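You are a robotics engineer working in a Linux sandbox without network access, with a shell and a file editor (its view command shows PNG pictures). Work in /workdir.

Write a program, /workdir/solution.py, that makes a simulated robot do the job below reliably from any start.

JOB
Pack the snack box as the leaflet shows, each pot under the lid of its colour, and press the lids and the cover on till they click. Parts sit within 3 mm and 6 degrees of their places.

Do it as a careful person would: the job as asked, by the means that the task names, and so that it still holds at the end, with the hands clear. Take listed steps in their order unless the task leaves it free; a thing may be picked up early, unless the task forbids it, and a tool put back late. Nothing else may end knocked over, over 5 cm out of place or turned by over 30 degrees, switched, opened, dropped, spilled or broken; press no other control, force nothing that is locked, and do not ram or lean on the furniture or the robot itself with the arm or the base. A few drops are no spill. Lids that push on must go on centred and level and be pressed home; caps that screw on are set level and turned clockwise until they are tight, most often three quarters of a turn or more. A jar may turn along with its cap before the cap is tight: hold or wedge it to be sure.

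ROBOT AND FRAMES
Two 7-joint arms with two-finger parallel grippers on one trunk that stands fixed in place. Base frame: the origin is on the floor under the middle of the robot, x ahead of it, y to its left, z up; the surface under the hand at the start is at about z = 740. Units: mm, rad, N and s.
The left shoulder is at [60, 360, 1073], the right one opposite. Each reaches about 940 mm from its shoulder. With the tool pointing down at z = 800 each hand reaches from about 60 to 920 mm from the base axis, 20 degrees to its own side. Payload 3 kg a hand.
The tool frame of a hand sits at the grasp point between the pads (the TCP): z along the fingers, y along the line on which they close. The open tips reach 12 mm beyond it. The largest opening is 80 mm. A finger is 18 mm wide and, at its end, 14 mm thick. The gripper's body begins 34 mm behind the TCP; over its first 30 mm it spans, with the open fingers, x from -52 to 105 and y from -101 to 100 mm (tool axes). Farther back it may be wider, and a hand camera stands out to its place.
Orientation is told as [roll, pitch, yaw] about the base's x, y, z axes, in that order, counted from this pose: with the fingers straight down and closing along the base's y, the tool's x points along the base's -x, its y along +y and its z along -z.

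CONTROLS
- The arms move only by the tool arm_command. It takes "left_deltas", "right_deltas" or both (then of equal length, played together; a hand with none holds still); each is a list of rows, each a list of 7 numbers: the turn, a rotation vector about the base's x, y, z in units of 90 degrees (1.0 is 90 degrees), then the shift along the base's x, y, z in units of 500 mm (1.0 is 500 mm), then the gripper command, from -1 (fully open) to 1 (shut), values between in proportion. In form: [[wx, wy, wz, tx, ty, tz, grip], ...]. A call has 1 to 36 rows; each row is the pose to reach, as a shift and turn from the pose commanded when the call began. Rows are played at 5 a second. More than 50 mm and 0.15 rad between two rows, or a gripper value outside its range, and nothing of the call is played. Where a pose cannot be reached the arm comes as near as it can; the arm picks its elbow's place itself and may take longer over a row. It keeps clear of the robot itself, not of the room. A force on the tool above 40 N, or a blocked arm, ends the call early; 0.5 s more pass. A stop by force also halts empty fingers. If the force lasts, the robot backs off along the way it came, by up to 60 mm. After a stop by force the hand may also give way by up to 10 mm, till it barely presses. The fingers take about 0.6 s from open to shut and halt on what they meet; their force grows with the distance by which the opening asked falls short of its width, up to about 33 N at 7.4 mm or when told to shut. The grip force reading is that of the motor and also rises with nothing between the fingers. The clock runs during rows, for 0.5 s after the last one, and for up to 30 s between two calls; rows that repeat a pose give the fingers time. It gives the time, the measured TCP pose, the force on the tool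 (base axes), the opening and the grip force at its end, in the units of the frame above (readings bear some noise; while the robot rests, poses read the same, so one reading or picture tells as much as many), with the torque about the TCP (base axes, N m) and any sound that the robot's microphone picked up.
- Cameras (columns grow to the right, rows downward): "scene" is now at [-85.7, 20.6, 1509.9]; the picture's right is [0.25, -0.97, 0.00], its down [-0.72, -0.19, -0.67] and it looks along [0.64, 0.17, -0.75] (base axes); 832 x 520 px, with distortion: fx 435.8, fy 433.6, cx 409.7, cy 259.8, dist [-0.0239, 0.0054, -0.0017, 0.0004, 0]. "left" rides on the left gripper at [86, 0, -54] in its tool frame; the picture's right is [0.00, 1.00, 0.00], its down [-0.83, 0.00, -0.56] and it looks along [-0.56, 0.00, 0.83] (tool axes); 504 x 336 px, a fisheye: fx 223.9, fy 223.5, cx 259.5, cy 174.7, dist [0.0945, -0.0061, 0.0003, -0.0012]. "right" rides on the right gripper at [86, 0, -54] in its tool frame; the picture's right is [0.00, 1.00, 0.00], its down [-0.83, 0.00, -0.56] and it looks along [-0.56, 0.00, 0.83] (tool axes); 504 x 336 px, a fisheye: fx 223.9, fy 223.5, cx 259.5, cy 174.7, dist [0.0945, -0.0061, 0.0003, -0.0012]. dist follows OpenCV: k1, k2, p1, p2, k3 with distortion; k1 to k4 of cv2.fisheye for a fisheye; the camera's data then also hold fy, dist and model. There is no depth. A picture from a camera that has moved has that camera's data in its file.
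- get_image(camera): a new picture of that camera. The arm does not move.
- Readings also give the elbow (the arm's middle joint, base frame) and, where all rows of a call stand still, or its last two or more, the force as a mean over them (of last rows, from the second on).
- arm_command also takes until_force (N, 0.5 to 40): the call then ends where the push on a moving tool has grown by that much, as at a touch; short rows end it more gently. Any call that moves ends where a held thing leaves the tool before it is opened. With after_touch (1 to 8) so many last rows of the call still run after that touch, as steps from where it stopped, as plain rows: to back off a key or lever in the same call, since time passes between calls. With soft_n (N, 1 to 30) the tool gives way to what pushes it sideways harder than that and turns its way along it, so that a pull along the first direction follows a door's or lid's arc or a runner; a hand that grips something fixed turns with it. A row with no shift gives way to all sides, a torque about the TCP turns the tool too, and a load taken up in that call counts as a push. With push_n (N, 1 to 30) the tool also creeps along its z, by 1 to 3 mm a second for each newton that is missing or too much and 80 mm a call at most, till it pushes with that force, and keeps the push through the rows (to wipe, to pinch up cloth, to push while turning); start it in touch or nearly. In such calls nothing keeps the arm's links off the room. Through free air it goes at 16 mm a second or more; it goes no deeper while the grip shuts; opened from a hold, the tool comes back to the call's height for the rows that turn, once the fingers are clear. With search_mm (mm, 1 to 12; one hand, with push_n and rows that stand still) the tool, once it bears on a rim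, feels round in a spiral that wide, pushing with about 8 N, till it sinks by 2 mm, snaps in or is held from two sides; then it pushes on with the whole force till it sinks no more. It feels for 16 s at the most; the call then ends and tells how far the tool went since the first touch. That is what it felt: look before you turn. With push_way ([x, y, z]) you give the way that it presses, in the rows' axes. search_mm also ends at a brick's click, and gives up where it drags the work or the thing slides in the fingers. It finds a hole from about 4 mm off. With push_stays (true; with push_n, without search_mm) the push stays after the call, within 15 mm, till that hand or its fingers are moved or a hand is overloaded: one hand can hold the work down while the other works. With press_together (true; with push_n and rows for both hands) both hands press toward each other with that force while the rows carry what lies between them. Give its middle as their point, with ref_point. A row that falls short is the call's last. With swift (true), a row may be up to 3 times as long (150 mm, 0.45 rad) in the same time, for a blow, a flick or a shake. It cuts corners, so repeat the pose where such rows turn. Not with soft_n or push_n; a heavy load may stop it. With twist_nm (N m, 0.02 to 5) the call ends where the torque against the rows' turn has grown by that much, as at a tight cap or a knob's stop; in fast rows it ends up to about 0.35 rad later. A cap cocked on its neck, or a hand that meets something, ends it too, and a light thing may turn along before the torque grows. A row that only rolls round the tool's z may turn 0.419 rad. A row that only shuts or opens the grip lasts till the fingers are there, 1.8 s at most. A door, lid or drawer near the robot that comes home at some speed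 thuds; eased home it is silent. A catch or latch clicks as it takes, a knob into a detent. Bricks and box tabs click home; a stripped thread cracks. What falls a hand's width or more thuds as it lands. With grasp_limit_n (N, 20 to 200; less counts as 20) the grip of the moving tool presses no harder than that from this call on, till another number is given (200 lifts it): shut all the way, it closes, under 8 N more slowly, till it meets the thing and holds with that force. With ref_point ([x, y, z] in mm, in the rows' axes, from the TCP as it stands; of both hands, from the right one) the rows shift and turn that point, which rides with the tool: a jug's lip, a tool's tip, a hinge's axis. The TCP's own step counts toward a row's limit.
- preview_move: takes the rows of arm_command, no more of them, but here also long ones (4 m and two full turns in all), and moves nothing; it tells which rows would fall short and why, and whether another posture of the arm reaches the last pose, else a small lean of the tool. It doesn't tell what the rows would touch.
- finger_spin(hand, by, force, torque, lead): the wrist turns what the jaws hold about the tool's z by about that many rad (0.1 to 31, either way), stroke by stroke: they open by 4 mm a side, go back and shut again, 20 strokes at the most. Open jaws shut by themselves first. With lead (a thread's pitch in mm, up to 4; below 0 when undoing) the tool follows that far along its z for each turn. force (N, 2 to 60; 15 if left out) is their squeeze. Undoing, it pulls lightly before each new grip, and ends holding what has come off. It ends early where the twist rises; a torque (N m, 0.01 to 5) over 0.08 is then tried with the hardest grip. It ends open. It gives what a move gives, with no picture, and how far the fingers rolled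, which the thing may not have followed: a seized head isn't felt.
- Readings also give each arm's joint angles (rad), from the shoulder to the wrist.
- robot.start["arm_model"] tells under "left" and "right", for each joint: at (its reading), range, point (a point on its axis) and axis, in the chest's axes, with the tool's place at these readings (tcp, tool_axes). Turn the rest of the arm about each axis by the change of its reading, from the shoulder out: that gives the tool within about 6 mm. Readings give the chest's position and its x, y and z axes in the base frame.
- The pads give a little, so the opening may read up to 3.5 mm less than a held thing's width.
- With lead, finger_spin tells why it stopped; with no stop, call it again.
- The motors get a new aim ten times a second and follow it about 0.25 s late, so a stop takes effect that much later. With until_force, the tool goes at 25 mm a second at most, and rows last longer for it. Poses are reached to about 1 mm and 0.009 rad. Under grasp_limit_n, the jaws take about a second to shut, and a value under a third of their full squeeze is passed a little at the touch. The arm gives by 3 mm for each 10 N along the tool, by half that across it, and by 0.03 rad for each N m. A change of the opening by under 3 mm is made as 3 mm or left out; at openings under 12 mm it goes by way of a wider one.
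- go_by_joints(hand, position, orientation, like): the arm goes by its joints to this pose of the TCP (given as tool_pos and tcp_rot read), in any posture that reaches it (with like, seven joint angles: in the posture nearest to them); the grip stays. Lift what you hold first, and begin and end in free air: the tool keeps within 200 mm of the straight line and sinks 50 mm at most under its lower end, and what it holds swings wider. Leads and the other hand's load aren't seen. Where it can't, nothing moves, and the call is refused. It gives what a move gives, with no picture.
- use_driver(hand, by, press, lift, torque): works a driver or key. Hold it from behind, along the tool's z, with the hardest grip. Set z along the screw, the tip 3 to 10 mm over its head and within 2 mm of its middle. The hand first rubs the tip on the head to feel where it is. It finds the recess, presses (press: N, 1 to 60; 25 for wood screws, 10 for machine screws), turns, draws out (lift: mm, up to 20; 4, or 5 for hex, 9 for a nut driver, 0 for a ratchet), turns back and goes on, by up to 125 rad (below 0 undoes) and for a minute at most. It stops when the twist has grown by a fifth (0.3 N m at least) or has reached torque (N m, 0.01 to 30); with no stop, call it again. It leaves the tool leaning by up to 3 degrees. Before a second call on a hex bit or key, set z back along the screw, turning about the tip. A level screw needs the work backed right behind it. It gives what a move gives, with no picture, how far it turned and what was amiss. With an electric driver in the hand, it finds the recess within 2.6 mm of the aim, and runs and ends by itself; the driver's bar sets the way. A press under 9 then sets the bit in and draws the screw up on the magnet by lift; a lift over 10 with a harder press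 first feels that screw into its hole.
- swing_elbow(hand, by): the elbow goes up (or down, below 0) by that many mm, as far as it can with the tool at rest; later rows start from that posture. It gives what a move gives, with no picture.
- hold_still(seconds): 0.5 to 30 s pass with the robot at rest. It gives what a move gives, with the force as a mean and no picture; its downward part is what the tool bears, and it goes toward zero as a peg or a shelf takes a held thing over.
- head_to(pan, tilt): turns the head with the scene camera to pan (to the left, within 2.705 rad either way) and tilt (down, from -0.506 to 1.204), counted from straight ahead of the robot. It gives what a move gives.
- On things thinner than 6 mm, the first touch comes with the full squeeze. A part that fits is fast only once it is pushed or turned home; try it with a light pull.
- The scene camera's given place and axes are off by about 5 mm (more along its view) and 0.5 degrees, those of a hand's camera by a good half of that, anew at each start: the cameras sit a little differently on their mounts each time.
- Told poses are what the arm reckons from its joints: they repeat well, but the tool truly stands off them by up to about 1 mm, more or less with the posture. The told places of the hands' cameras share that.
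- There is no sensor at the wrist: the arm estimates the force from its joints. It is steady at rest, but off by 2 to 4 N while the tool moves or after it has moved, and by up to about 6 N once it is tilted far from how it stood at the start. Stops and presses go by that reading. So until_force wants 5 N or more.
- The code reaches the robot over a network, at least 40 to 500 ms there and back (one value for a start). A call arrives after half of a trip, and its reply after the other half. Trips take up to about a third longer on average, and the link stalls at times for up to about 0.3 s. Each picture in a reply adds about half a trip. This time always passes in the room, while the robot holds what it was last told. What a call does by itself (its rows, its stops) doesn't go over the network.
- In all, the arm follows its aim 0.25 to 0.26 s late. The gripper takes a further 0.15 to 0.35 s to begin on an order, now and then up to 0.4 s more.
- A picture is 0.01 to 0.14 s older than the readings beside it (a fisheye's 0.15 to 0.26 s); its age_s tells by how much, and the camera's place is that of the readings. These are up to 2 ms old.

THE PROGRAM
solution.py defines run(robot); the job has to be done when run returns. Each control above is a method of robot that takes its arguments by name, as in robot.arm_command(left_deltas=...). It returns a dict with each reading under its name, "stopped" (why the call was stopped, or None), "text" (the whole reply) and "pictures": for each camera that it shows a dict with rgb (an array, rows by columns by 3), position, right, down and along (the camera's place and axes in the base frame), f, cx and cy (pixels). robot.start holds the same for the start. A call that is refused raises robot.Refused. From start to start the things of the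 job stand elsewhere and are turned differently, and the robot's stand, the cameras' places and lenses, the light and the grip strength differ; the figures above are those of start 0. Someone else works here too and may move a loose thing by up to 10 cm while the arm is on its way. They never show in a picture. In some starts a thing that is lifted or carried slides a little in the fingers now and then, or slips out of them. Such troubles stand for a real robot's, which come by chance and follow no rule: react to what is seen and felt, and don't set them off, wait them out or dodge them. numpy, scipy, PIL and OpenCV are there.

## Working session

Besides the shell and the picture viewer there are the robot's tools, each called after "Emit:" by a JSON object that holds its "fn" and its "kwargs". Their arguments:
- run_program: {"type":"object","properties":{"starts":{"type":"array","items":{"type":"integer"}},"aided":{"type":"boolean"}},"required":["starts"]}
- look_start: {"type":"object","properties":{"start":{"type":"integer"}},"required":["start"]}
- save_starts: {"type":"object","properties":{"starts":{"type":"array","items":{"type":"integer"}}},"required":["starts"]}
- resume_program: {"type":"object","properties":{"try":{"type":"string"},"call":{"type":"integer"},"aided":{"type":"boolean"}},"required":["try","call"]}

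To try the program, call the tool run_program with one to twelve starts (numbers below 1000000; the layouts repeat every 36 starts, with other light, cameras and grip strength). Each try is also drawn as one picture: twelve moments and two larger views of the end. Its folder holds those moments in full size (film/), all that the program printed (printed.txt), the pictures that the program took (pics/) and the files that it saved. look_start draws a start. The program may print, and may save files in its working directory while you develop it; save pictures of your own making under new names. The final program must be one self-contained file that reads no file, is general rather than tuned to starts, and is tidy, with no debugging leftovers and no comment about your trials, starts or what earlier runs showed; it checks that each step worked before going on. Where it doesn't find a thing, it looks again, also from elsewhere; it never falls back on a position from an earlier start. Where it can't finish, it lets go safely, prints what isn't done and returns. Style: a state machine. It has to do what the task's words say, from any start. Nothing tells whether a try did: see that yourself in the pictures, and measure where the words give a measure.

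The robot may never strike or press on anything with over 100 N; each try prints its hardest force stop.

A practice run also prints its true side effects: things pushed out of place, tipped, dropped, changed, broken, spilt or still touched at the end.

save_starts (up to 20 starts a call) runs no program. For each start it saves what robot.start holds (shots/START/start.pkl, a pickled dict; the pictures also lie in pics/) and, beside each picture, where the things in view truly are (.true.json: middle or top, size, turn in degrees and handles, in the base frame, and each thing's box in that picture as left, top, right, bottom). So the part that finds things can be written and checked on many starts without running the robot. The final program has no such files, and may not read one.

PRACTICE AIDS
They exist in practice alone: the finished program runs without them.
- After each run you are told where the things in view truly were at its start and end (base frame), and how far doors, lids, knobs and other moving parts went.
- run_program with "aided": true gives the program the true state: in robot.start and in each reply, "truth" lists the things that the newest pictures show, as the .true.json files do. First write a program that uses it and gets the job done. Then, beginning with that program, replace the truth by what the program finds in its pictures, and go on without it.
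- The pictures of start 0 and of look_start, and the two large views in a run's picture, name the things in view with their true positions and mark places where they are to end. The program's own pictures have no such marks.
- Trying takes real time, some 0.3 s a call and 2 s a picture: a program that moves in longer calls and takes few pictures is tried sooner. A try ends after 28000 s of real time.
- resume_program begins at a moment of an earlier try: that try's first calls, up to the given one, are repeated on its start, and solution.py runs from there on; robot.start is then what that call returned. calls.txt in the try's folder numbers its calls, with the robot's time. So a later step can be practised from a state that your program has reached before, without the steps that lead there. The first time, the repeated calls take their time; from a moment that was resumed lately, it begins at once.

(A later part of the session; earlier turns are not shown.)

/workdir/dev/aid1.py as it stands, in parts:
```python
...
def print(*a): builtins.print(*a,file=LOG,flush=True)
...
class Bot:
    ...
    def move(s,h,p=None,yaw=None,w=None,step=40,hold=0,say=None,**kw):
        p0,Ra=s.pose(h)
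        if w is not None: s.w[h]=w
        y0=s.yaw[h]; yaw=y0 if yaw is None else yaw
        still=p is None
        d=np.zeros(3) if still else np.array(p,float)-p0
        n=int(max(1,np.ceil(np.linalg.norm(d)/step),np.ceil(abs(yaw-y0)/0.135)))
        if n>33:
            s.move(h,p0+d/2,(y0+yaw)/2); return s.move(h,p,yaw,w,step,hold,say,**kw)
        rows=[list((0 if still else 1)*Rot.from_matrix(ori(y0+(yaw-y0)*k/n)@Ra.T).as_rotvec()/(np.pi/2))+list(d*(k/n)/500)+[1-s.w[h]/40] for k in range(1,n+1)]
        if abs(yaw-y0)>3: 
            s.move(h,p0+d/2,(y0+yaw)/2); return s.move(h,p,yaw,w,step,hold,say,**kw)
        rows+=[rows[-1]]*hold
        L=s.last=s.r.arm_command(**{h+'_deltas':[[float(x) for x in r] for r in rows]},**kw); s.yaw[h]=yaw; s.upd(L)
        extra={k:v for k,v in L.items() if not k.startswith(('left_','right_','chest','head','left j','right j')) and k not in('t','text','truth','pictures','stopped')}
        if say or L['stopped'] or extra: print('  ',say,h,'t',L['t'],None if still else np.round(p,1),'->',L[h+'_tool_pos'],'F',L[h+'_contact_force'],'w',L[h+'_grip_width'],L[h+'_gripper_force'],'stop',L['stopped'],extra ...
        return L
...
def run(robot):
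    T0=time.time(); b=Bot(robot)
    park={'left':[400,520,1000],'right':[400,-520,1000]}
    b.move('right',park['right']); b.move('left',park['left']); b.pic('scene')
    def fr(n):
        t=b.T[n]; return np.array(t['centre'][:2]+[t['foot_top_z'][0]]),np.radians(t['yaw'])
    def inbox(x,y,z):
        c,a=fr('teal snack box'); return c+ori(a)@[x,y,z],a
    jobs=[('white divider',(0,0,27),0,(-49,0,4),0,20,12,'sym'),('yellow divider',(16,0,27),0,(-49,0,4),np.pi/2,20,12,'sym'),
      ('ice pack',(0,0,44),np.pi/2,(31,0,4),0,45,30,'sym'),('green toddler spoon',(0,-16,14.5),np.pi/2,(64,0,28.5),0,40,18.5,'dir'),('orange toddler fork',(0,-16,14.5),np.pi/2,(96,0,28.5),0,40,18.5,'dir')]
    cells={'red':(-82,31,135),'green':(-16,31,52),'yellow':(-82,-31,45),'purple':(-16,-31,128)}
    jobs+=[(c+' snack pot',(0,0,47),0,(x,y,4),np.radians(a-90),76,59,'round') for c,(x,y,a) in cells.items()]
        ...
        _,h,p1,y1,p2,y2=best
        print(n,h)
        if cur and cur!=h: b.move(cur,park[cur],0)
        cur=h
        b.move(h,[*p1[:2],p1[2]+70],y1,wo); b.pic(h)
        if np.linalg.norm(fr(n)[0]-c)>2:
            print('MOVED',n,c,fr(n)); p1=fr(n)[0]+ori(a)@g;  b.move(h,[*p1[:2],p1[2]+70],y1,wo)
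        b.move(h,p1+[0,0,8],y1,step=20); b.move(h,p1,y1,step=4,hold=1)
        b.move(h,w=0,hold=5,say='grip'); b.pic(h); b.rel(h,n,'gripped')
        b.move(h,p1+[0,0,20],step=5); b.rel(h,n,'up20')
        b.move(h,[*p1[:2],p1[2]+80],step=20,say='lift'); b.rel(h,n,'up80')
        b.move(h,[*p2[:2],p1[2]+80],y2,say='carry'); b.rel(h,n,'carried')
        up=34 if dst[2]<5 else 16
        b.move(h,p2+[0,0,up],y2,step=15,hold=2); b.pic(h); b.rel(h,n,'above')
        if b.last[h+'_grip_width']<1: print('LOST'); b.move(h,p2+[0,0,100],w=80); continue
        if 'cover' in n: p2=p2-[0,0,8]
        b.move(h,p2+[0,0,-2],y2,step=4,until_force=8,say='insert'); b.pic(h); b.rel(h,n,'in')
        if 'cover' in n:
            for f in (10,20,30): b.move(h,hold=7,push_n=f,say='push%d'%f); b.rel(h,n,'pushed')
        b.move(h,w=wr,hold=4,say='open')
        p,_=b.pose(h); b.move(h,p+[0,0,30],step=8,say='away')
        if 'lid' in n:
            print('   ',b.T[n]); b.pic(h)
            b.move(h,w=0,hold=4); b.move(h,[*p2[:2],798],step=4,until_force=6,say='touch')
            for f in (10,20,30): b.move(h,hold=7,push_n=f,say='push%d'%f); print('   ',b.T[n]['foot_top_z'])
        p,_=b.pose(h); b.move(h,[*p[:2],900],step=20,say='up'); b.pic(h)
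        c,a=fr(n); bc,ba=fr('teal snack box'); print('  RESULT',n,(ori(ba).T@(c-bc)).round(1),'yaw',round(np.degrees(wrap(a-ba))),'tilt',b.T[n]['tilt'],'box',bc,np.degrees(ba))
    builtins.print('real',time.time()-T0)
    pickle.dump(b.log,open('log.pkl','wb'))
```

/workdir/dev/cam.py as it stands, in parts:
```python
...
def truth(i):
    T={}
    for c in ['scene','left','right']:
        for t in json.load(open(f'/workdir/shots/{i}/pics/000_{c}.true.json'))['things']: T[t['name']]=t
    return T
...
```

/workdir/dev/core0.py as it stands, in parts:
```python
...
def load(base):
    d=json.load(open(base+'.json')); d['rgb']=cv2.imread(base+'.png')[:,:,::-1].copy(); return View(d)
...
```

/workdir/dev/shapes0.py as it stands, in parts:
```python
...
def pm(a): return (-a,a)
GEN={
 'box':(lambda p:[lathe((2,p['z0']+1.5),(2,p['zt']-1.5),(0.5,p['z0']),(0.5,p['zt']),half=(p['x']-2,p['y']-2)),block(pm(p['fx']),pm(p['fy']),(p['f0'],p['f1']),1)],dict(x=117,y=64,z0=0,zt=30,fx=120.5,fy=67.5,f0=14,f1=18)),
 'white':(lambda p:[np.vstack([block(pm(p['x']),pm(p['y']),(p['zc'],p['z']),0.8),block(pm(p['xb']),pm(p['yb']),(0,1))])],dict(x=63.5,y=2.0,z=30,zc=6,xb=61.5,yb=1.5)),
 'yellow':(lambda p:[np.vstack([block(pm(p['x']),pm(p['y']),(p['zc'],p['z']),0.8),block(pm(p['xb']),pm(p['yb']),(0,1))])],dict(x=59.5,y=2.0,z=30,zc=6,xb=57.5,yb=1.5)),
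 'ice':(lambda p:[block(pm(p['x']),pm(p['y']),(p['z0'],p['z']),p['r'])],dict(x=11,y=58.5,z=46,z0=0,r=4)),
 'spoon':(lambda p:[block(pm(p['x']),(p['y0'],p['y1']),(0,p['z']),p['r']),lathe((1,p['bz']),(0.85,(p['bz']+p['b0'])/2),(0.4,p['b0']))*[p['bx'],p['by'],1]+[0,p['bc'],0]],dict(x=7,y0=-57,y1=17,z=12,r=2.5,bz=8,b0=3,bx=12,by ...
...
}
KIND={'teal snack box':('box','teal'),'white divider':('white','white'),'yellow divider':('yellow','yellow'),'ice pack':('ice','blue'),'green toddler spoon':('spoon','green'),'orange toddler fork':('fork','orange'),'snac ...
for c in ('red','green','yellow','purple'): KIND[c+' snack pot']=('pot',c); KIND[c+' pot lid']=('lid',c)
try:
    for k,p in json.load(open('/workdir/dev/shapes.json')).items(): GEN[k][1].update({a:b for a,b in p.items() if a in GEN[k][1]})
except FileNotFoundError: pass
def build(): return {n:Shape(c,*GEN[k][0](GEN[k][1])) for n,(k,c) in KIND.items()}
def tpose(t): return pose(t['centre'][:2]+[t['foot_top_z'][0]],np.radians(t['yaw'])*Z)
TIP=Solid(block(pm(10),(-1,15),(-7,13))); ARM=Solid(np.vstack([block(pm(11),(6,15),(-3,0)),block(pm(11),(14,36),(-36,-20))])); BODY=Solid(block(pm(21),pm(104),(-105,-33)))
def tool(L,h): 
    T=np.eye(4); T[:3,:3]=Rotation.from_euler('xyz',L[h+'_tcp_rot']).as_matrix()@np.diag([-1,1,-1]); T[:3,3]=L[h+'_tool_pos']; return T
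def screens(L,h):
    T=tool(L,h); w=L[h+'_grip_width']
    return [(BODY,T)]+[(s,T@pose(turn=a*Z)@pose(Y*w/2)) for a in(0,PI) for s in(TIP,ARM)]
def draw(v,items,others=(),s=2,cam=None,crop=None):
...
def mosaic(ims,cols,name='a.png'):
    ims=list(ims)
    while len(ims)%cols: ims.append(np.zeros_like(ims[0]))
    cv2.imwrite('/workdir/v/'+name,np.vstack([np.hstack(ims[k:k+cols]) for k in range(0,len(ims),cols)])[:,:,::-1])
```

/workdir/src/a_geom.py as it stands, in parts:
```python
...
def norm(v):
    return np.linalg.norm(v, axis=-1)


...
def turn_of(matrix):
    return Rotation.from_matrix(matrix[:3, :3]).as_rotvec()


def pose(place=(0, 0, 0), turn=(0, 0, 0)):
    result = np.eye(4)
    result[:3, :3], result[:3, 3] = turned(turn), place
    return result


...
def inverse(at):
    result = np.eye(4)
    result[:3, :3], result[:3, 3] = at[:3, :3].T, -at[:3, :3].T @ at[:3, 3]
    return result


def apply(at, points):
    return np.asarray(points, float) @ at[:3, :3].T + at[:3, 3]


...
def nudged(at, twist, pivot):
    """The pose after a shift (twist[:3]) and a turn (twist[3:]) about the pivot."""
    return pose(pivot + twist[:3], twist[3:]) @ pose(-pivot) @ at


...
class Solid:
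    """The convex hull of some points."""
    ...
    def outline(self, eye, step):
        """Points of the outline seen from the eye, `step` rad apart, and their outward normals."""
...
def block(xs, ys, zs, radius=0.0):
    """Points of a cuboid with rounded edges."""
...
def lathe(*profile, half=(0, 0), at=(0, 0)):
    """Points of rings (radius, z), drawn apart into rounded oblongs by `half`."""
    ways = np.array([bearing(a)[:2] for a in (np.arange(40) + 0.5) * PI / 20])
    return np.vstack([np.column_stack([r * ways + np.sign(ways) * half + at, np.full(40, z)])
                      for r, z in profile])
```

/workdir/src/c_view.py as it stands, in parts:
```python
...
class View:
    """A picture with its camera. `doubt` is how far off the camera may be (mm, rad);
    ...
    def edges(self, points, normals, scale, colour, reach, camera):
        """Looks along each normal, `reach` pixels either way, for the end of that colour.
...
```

```bash
cd /workdir; cat > dev/ba.py <<'E'
exec(open('/workdir/dev/shapes0.py').read())
import scipy.sparse as sp, scipy.sparse.linalg as sl, time
runs=sys.argv[1:]
V=[]
for r in runs:
    log=pickle.load(open(f'/workdir/runs/{r}/log.pkl','rb')); T={}
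    if r.startswith('006'):
        from cam import truth
        T=truth(6); log=[(l[1],l[2],l[3],[]) for l in log[:42]]
    for h,L,pic,tr in log:
        T=dict(T); T.update({t['name']:t for t in tr})
        if h=='scene': continue
        if not r.startswith('006') and any(t['name']=='snack box cover' and t['foot_top_z'][0]>742 for t in tr): continue
        V.append((r,h,L,pic,T))
idx={};sig=[];x=[]
def var(k,s):
    if k not in idx: idx[k]=len(sig); sig.extend(s); x.extend([0]*len(s))
    return idx[k]
FIX={('box','z0'),('lid','z0'),('pot','z0'),('ice','z0')}
for rnd,reach in enumerate([7,4,3,2,2]):
    t0=time.time(); S=build(); rows=[];cols=[];vals=[];rhs=[];tag=[];n0=0
    dS={k:{a:[(np.asarray(q)-np.asarray(p0))/0.01 for q,p0 in zip(g({**p,a:p[a]+0.01}),g(p))] for a in p} for k,(g,p) in GEN.items()}
    for i,(r,h,L,pic,T) in enumerate(V):
        m=var((r,h),[3]*3+[0.008]*3); o=var(i,[0.35]*3+[0.001]*3); xs=np.array(x)
        v=View(pic,pose(xs[m:m+3],xs[m+3:m+6])@pose(xs[o:o+3],xs[o+3:o+6]),(1,1),screens(L,h)); cam=v.at
        P0={n:tpose(t) for n,t in T.items() if n in S}
        for n,t in T.items():
            if n not in S or t['tilt'] or t['foot_top_z'][0]>(744 if 'divider' in n else 740): continue
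            d=norm(cam[:3,3]-t['centre'])
            if d>260: continue
            near=norm(np.array(L[h+'_tool_pos'])-t['centre'])<45
            if near and L[h+'_contact_force'][2]>4: continue
            g=var((r,n,tuple(t['centre']),t['yaw'],near and i),[0.5,0.5,0.01 if 'divider' not in n else 0.3,1e-5,1e-5,0.007]); xs=np.array(x)
            at=nudged(P0[n],xs[g:g+6],P0[n][:3,3])
            oth=[(s,a) for k,a in P0.items() if k!=n for s in S[k].solids]
            if 'snack box cover' in P0 and n!='snack box cover': oth.append((Solid(block(pm(121),pm(68),(0,39))),P0['snack box cover']))
            if 'small drainer' in T: oth.append((Solid(block(pm(51),pm(36),(0,13))),tpose(T['small drainer'])))
            P,N,sc=v.outline(S[n],at,oth,cam)
            if len(P)<15: continue
            off,ok=v.edges(P,N,sc,S[n].colour,reach,cam); P,N,sc,off=P[ok],N[ok],sc[ok],off[ok]
            if len(P)<10: continue
            J=[np.hstack([N,np.cross(P-at[:3,3],N)])]; own=-np.hstack([N@cam[:3,:3],np.cross(P-cam[:3,3],N)@cam[:3,:3]]); J+=[own,own]; C=list(range(g,g+6))+list(range(m,m+6))+list(range(o,o+6))
            k=KIND[n][0]; Pl=apply(inverse(at),P); Nl=N@at[:3,:3]
            which=np.argmin([np.abs(s.gap(Pl)) for s in S[n].solids],0); D=np.zeros((len(P),len(dS[k])))
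            for j,s in enumerate(S[n].solids):
                w=which==j
                if not w.any(): continue
                hgt=Nl[w]@s.points.T; top=(hgt>hgt.max(1,keepdims=True)-0.02)/(1+norm(Pl[w][:,None]-s.points[None])); top/=top.sum(1,keepdims=True)
                for q,a in enumerate(dS[k]): D[w,q]=((top@dS[k][a][j])*Nl[w]).sum(1)
            J.append(D); C+=[var((k,a),[1e-4 if (k,a) in FIX else 3]) for a in dS[k]]
            J=np.hstack(J)/sc[:,None]
            rows.append(np.repeat(np.arange(len(P))+n0,len(C)).astype(np.int32)); cols.append(np.tile(C,len(P)).astype(np.int32)); vals.append(J.ravel().astype(np.float32)); rhs.append(off); tag+= [k]*len(P); n0+=len(P)
    s=np.array(sig); xs=np.array(x); A=sp.csr_matrix((np.concatenate(vals),(np.concatenate(rows),np.concatenate(cols))),shape=(n0,len(s)))@sp.diags(s); b=np.concatenate(rhs); d=np.zeros(len(s))
    for tol in np.geomspace(reach,0.6,4):
        w=1/(1+((b-A@d)/tol)**2)**2/(1.5*tol)**2
        d=sl.spsolve((A.T@sp.diags(w)@A+sp.eye(len(s))).tocsc(),A.T@(w*b)-xs/s)
    xs=xs+d*s; res=b-A@d; tag=np.array(tag)
    for k,(g,p) in GEN.items():
        for a in p:
            if (k,a) in idx: p[a]=round(p[a]+xs[idx[k,a]],2); xs[idx[k,a]]=0
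    x=list(xs)
    print(rnd,n0,'%.0fs'%(time.time()-t0),{k:round(1.48*np.median(np.abs(res[tag==k])),2) for k in GEN},flush=True)
for k,(g,p) in GEN.items(): print(k,{a:float(b) for a,b in p.items()})
M={k:xs[j:j+6] for k,j in idx.items() if isinstance(k,tuple) and len(k)==2 and k[1] in('left','right')}
for k,m in M.items(): print(k,m[:3].round(2),np.degrees(m[3:]).round(2))
O=np.array([xs[idx[i]:idx[i]+6] for i in range(len(V))]); print('view sd',O.std(0).round(4))
json.dump({k:{a:float(b) for a,b in p.items()} for k,(g,p) in GEN.items()},open('/workdir/dev/shapes.json','w')); pickle.dump(M,open('/workdir/dev/mounts.pkl','wb'))
E
cd dev; time python3 ba.py 006_start6 008_start6 008_start15 008_start8 008_start10
```

```text
0 64245 14s {'box': np.float64(0.52), 'white': np.float64(0.25), 'yellow': np.float64(0.27), 'ice': np.float64(0.39), 'spoon': np.float64(0.52), 'fork': np.float64(0.41), 'pot': np.float64(0.82), 'lid': np.float64(0.34), 'cover': np.float64(0.23)}
1 66811 12s {'box': np.float64(0.51), 'white': np.float64(0.23), 'yellow': np.float64(0.25), 'ice': np.float64(0.31), 'spoon': np.float64(0.42), 'fork': np.float64(0.37), 'pot': np.float64(0.58), 'lid': np.float64(0.27), 'cover': np.float64(0.19)}
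2 69374 14s {'box': np.float64(0.49), 'white': np.float64(0.24), 'yellow': np.float64(0.24), 'ice': np.float64(0.31), 'spoon': np.float64(0.4), 'fork': np.float64(0.37), 'pot': np.float64(0.52), 'lid': np.float64(0.25), 'cover': np.float64(0.18)}
3 70723 15s {'box': np.float64(0.44), 'white': np.float64(0.24), 'yellow': np.float64(0.23), 'ice': np.float64(0.28), 'spoon': np.float64(0.38), 'fork': np.float64(0.32), 'pot': np.float64(0.46), 'lid': np.float64(0.23), 'cover': np.float64(0.18)}
4 73336 14s {'box': np.float64(0.42), 'white': np.float64(0.24), 'yellow': np.float64(0.24), 'ice': np.float64(0.28), 'spoon': np.float64(0.37), 'fork': np.float64(0.31), 'pot': np.float64(0.48), 'lid': np.float64(0.23), 'cover': np.float64(0.18)}
box {'x': 118.66, 'y': 65.64, 'z0': -0.0, 'zt': 26.04, 'fx': 119.03, 'fy': 65.94, 'f0': 1.96, 'f1': 23.18}
white {'x': 63.3, 'y': 2.07, 'z': 30.7, 'zc': 3.09, 'xb': 60.3, 'yb': 0.99}
yellow {'x': 59.26, 'y': 2.11, 'z': 30.54, 'zc': 3.13, 'xb': 55.95, 'yb': 1.33}
ice {'x': 11.45, 'y': 58.61, 'z': 46.59, 'z0': 0.0, 'r': 5.89}
spoon {'x': 6.93, 'y0': -57.08, 'y1': 18.11, 'z': 12.39, 'r': 3.37, 'bz': 9.49, 'b0': 3.56, 'bx': 11.2, 'by': 19.92, 'bc': 36.18}
fork {'x': 7.1, 'y0': -57.0, 'y1': 18.31, 'z': 12.36, 'r': 3.65, 'hx': 10.89, 'h0': 23.15, 'h1': 56.64, 'z0': 5.51, 'z1': 7.73}
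pot {'r0': 23.0, 'z0': -0.0, 'r1': 25.72, 'rc': 26.88, 'c0': 35.48, 'c1': 38.53, 'rn': 23.65, 'z': 44.2}
lid {'r0': 27.52, 'r': 27.71, 'z0': 0.0, 'z': 11.56, 'rt': 25.45}
cover {'x': 49.86, 'y': 8.72, 'z0': 60.81, 'z': 73.23, 'r': 3.93, 'p0': 36.44, 'p1': 47.41, 'py': 7.51, 'pz': 44.64}
('006_start6', 'left') [-2.51 -1.51 -0.93] [ 0.06  0.45 -0.24]
('006_start6', 'right') [ 2.77  0.38 -1.88] [-0.15 -0.19  0.07]
('008_start6', 'left') [-2.33 -2.09 -0.13] [-0.09  0.5  -0.27]
('008_start6', 'right') [ 3.07  0.33 -2.46] [-0.07  0.03  0.08]
('008_start15', 'left') [-1.24  0.19  0.57] [-0.09  0.11 -0.22]
('008_start15', 'right') [ 1.98 -0.51  0.1 ] [ 0.31  0.02 -0.1 ]
('008_start8', 'left') [-0.68 -0.53 -1.73] [ 0.05  0.47 -0.18]
('008_start8', 'right') [-0.26  0.93 -3.52] [ 0.07  0.   -0.04]
('008_start10', 'left') [0.3  1.35 5.58] [-0.1  -0.11  0.3 ]
('008_start10', 'right') [ 0.64 -0.55  2.81] [-0.15  0.61 -0.13]
view sd [0.3004 0.2782 0.3396 0.0004 0.0005 0.0004]
real	1m9.783s
user	1m8.537s
sys	0m1.376s
```

```bash
cd /workdir/dev; cat > t.py <<'E'
exec(open('/workdir/dev/shapes0.py').read())
log=pickle.load(open('/workdir/runs/006_start6/log.pkl','rb'))
def z(k,u,v,w=60,s=7): return cv2.resize(np.clip(log[k][3]['rgb'][v-w//2:v+w//2,u-w//2:u+w//2]*1.3,0,255).astype(np.uint8),None,fx=s,fy=s,interpolation=cv2.INTER_CUBIC)
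l2=pickle.load(open('/workdir/runs/008_start6/log.pkl','rb'))
def z2(k,u,v,w=60,s=7): return cv2.resize(np.clip(l2[k][2]['rgb'][v-w//2:v+w//2,u-w//2:u+w//2]*1.2,0,255).astype(np.uint8),None,fx=s,fy=s,interpolation=cv2.INTER_CUBIC)
mosaic([z(17,135,235),z(17,420,235),z(16,410,260),z2(5,100,120),z2(35,140,55),z2(22,170,135),z2(33,260,225,140,3),z2(57,255,240,140,3),z2(51,255,225,140,3),z2(60,255,190,140,3),z2(52,330,110,140,3),z2(21,265,250,140,3)],4)
E
python3 t.py
```

```text
(no output)
```

View /workdir/v/a.png

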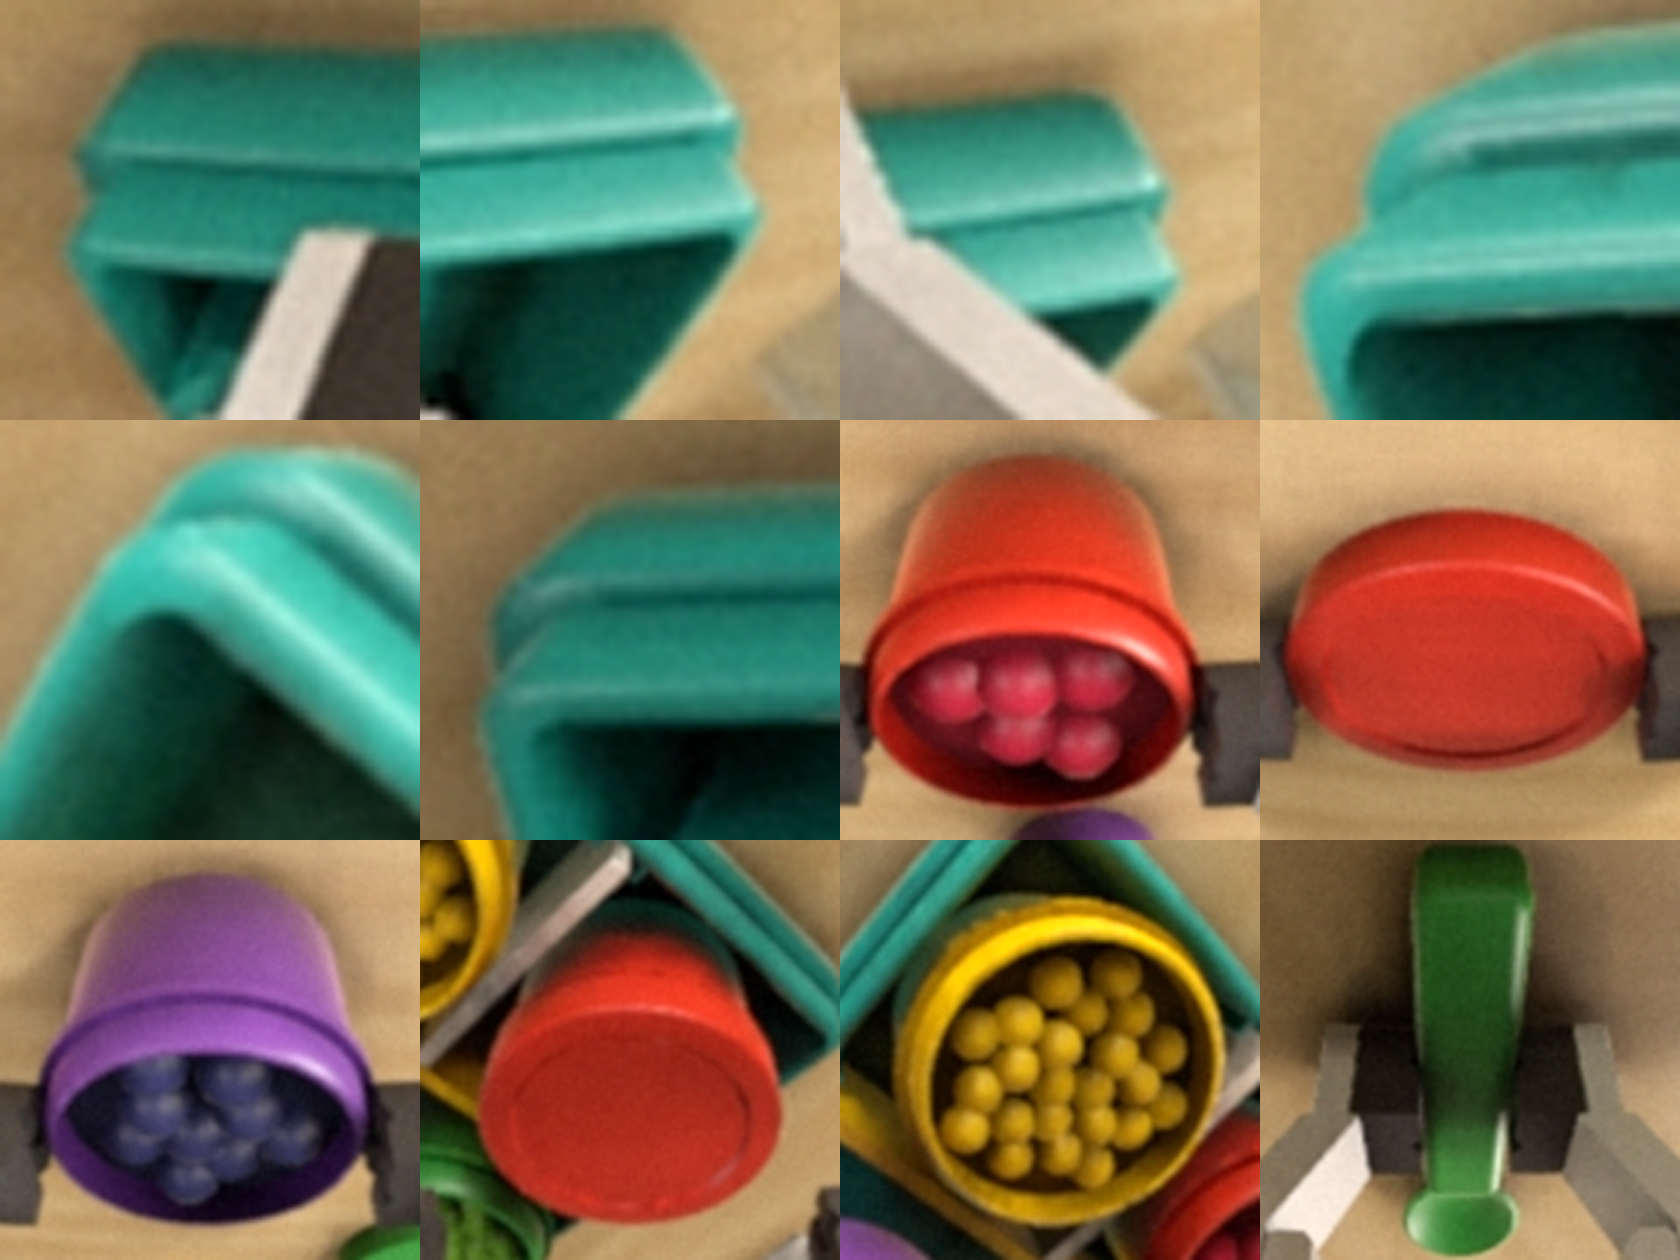

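```bash
cd /workdir/dev; python3 - <<'E'
import re,json
s=open('shapes0.py').read()
s=re.sub(r" 'box':.*\n",""" 'box':(lambda p:[lathe((p['r'],17),(p['r'],p['zt']-1.5),(p['r']-0.45,p['zt']-0.45),(p['r']-1.5,p['zt']),half=(p['x']-p['r'],p['y']-p['r'])),lathe((p['fr']-1.5,p['z0']),(p['fr'],p['z0']+1.5),(p['fr'],p['f1']-1.5),(p['fr']-0.45,p['f1']-0.45),(p['fr']-1.5,p['f1']),half=(p['fx']-p['fr'],p['fy']-p['fr']))],dict(x=117,y=64,r=4,z0=0,zt=29.5,fx=120.5,fy=67.5,fr=7,f1=18)),\n""",s)
s=re.sub(r" 'pot':.*\n",""" 'pot':(lambda p:[lathe((p['r0']-2,p['z0']),(p['r0'],p['z0']+2),(p['r1'],36)),lathe((p['rc'],p['c0']),(p['rc'],p['c1']),(p['rn'],p['z']))],dict(r0=22,z0=0,r1=25,rc=27,c0=34,c1=37,rn=24,z=44)),\n""",s)
open('shapes0.py','w').write(s)
j=json.load(open('shapes.json')); j.pop('box'); json.dump(j,open('shapes.json','w'))
E
sed -i 's/round(1.48\*np.median(np.abs(res\[tag==k\])),2)/round(float(1.48*np.median(np.abs(res[tag==k]))),2)/' ba.py; time python3 ba.py 006_start6 008_start6 008_start15 008_start8 008_start10 008_start16 007_start11 | tail -25
```

```text
4 88034 17s {'box': 0.36, 'white': 0.2, 'yellow': 0.22, 'ice': 0.28, 'spoon': 0.4, 'fork': 0.29, 'pot': 0.49, 'lid': 0.21, 'cover': 0.19}
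box {'x': 116.69, 'y': 63.61, 'r': 4.17, 'z0': 0.0, 'zt': 27.69, 'fx': 119.47, 'fy': 66.4, 'fr': 5.17, 'f1': 20.24}
white {'x': 63.38, 'y': 2.09, 'z': 30.15, 'zc': 2.62, 'xb': 59.75, 'yb': 1.57}
yellow {'x': 59.36, 'y': 2.14, 'z': 29.98, 'zc': 2.6, 'xb': 56.15, 'yb': 1.61}
ice {'x': 11.41, 'y': 58.55, 'z': 46.21, 'z0': 0.0, 'r': 5.67}
spoon {'x': 6.88, 'y0': -56.95, 'y1': 17.91, 'z': 11.86, 'r': 2.99, 'bz': 9.11, 'b0': 3.73, 'bx': 11.36, 'by': 19.91, 'bc': 36.3}
fork {'x': 7.07, 'y0': -57.04, 'y1': 18.13, 'z': 12.0, 'r': 3.36, 'hx': 10.84, 'h0': 24.37, 'h1': 56.61, 'z0': 4.89, 'z1': 7.58}
pot {'r0': 23.09, 'z0': -0.0, 'r1': 26.91, 'rc': 27.01, 'c0': 35.88, 'c1': 36.42, 'rn': 23.41, 'z': 44.03}
lid {'r0': 27.52, 'r': 27.55, 'z0': -0.0, 'z': 11.58, 'rt': 23.45}
cover {'x': 49.87, 'y': 8.72, 'z0': 60.48, 'z': 72.93, 'r': 3.9, 'p0': 36.57, 'p1': 47.34, 'py': 7.52, 'pz': 44.19}
('006_start6', 'left') [-2.47 -2.18 -0.3 ] [-0.12  0.41 -0.25]
('006_start6', 'right') [ 3.64  0.2  -1.01] [-0.22 -0.37 -0.01]
('008_start6', 'left') [-2.34 -2.44 -0.27] [-0.15  0.48 -0.3 ]
('008_start6', 'right') [ 3.32 -0.2  -1.88] [-0.17 -0.04  0.09]
('008_start15', 'left') [-1.18 -0.43  0.95] [-0.21  0.13 -0.21]
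('008_start15', 'right') [ 1.99 -1.55  0.75] [ 0.03 -0.01 -0.12]
('008_start8', 'left') [-0.75 -1.25 -1.69] [-0.12  0.52 -0.16]
('008_start8', 'right') [-0.23  0.29 -2.69] [-0.07 -0.05 -0.07]
('008_start10', 'left') [0.26 0.89 5.78] [-0.16 -0.13  0.25]
('008_start10', 'right') [ 0.97 -0.65  3.52] [-0.19  0.44 -0.12]
('008_start16', 'left') [ 0.68 -2.58  1.04] [-0.01  0.07  0.35]
('008_start16', 'right') [ 0.38  0.63 12.5 ] [-0.23  0.23 -0.06]
('007_start11', 'right') [ 0.18 -2.3  -3.45] [-0.09  0.07 -0.42]
('007_start11', 'left') [-0.18 -2.06 -2.34] [-0.56  0.27  0.36]
view sd [0.254  0.2446 0.2178 0.0003 0.0004 0.0003]
real	1m33.848s
user	1m31.432s
sys	0m2.545s
```

```bash
cd /workdir/dev; cat > t.py <<'E'
exec(open('/workdir/dev/shapes0.py').read())
M=pickle.load(open('mounts.pkl','rb')); S=build(); ims=[]
r='008_start6'; log=pickle.load(open(f'/workdir/runs/{r}/log.pkl','rb'))
for k,n in [(32,'red snack pot'),(33,'red snack pot'),(34,'red snack pot'),(52,'purple snack pot'),(46,'yellow snack pot'),(40,'green snack pot'),(52,'yellow snack pot'),(58,'red pot lid'),(22,'green toddler spoon'),(28,'orange toddler fork'),(16,'ice pack'),(4,'white divider')]:
    h,L,pic,tr=log[k]; m=M[r,h]; v=View(pic,pose(m[:3],m[3:]),(0.01,1e-5),screens(L,h)); T={t['name']:tpose(t) for t in tr if t['name'] in S}
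    oth=[(s,a) for q,a in T.items() if q!=n for s in S[q].solids]
    f=fit(S[n],T[n],[v],oth,np.array([5,5,5,.1,.1,.1]),NARROW)
    print(k,n,round(f.support,2),f.count,(tool(L,h)[:3,:3].T@(apply(f.at,S[n].middle)-apply(T[n],S[n].middle))).round(2),np.degrees(tool(L,h)[:3,:3].T@turn_of(f.at@inverse(T[n]))).round(1))
    ims.append(draw(v,[(S[n],f.at)],oth,s=3 if 'pot' in n or 'todd' in n else 1.8,crop=420))
mosaic(ims,4)
E
python3 t.py
```

```text
32 red snack pot 0.89 214 [-1.34 -0.24  1.16] [ 0.5 -4.4 -0.2]
33 red snack pot 0.75 134 [ 1.13  0.07 -0.6 ] [ 0.1  1.8 -0.1]
34 red snack pot 0.84 140 [ 2.65 -0.13 -1.58] [-0.1  3.6 -0.2]
52 purple snack pot 0.86 142 [ 2.   -0.85 -2.46] [3.1 1.6 0.8]
46 yellow snack pot 0.78 140 [ 1.86  0.39 -1.2 ] [-0.2  4.7  0.9]
40 green snack pot 0.61 141 [ 1.14  0.99 -1.36] [-1.1  3.5 -1.1]
52 yellow snack pot 0.71 217 [ 0.57 -0.2  -2.11] [-3.7 -3.6 -0. ]
58 red pot lid 0.63 117 [ 1.26  0.26 -0.9 ] [0.4 0.3 0.3]
22 green toddler spoon 1.0 56 [ 2.27 -0.34 -2.13] [0.1 1.3 0.2]
28 orange toddler fork 0.92 53 [ 1.84 -0.06 -1.52] [-0.1  0.5 -0.3]
16 ice pack 0.97 96 [ 0.41 -0.6  -0.93] [-0.2  0.   0.3]
4 white divider 0.99 74 [-0.17 -0.17 -0.23] [-0.1 -0.2  0.1]
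```

View /workdir/v/a.png

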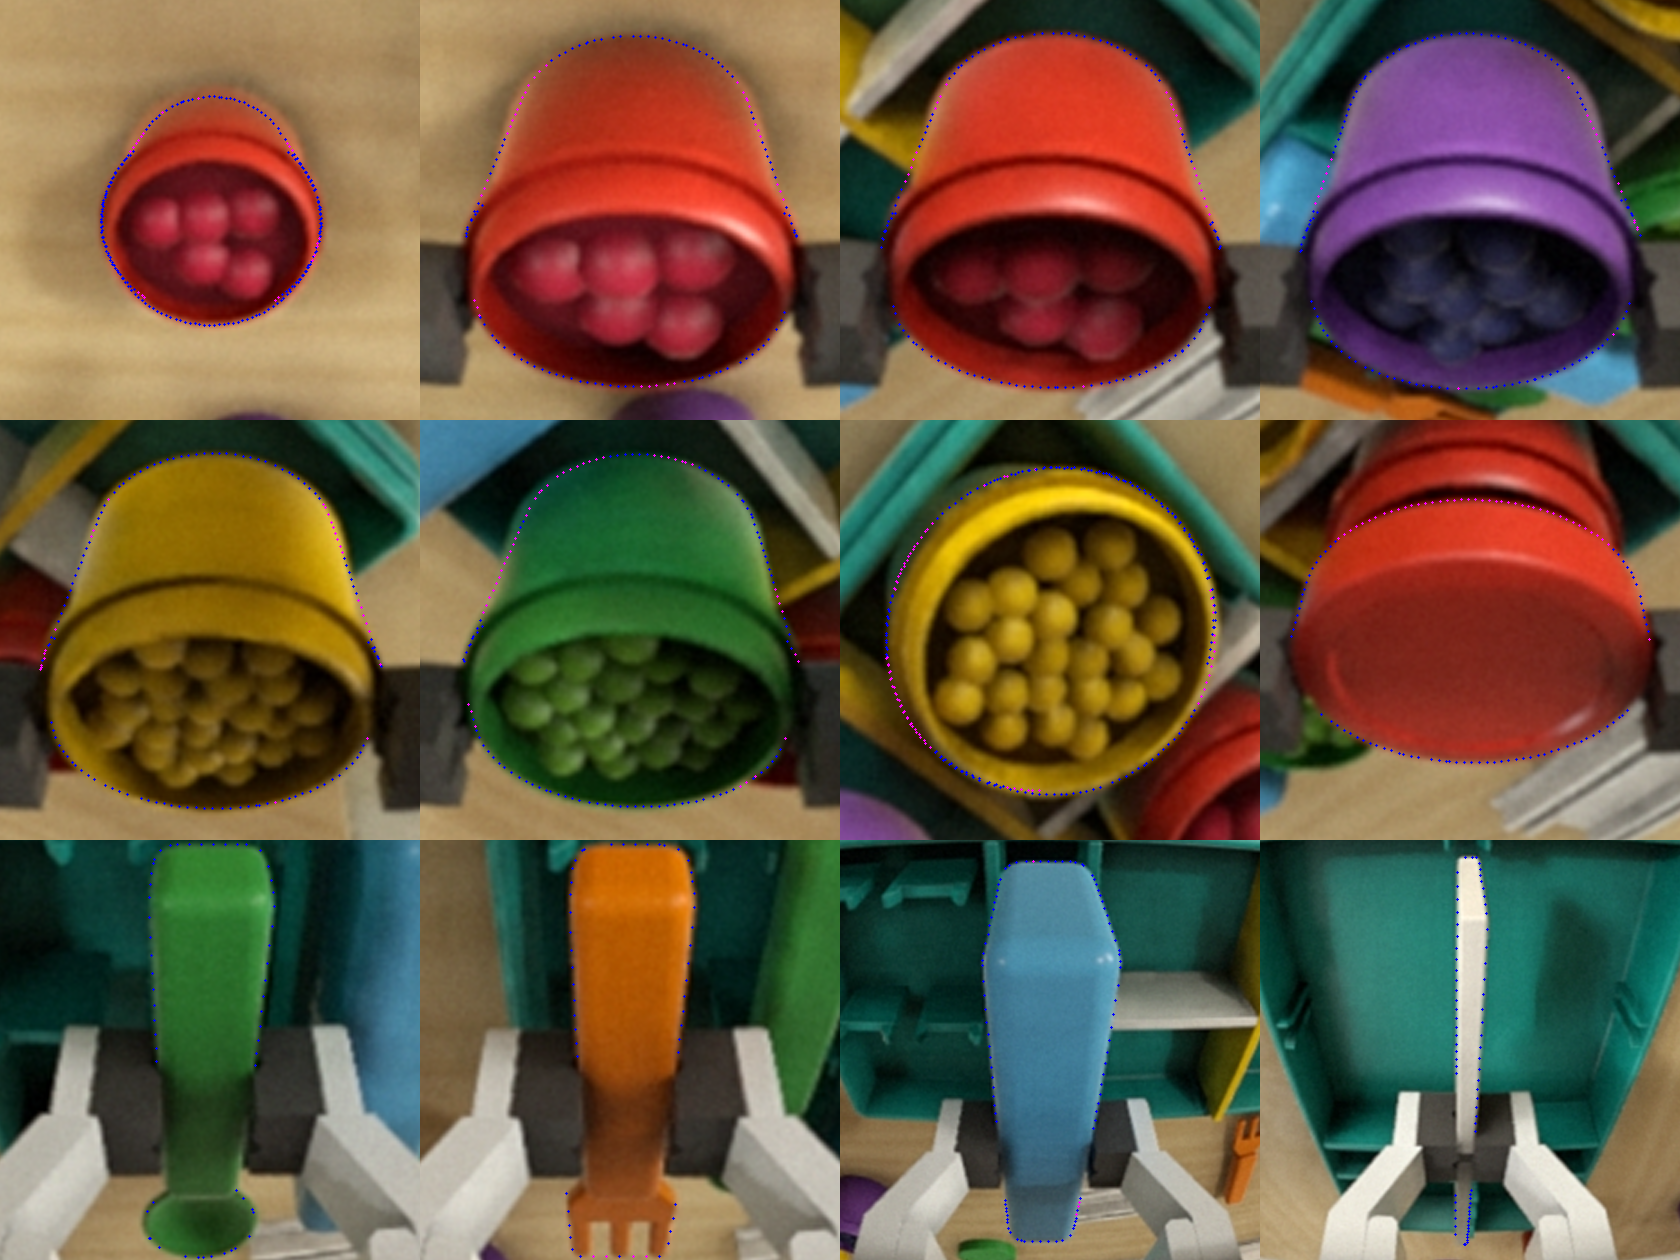

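```bash
cd /workdir; sed -e "s/b.move(h,w=0,hold=5,say='grip'); b.pic(h);/b.move(h,w=0,hold=5,say='grip');/" -e "s/say='insert'); b.pic(h);/say='insert');/" -e "s/print('   ',b.T\[n\]); b.pic(h)/print('   ',b.T[n])/" -e "s/say='up'); b.pic(h)/say='up')/" -e "s/        b.pic('scene')$/        if n in('white divider','red snack pot','red pot lid','snack box cover'): b.pic('scene')/" dev/aid1.py > dev/aid2.py; diff dev/aid1.py dev/aid2.py | grep '^>' | cut -c1-150; cp dev/aid2.py solution.py
```

```text
>         if n in('white divider','red snack pot','red pot lid','snack box cover'): b.pic('scene')
>         b.move(h,w=0,hold=5,say='grip'); b.rel(h,n,'gripped')
>         b.move(h,p2+[0,0,-2],y2,step=4,until_force=8,say='insert'); b.rel(h,n,'in')
>             print('   ',b.T[n])
>         p,_=b.pose(h); b.move(h,[*p[:2],900],step=20,say='up')
```

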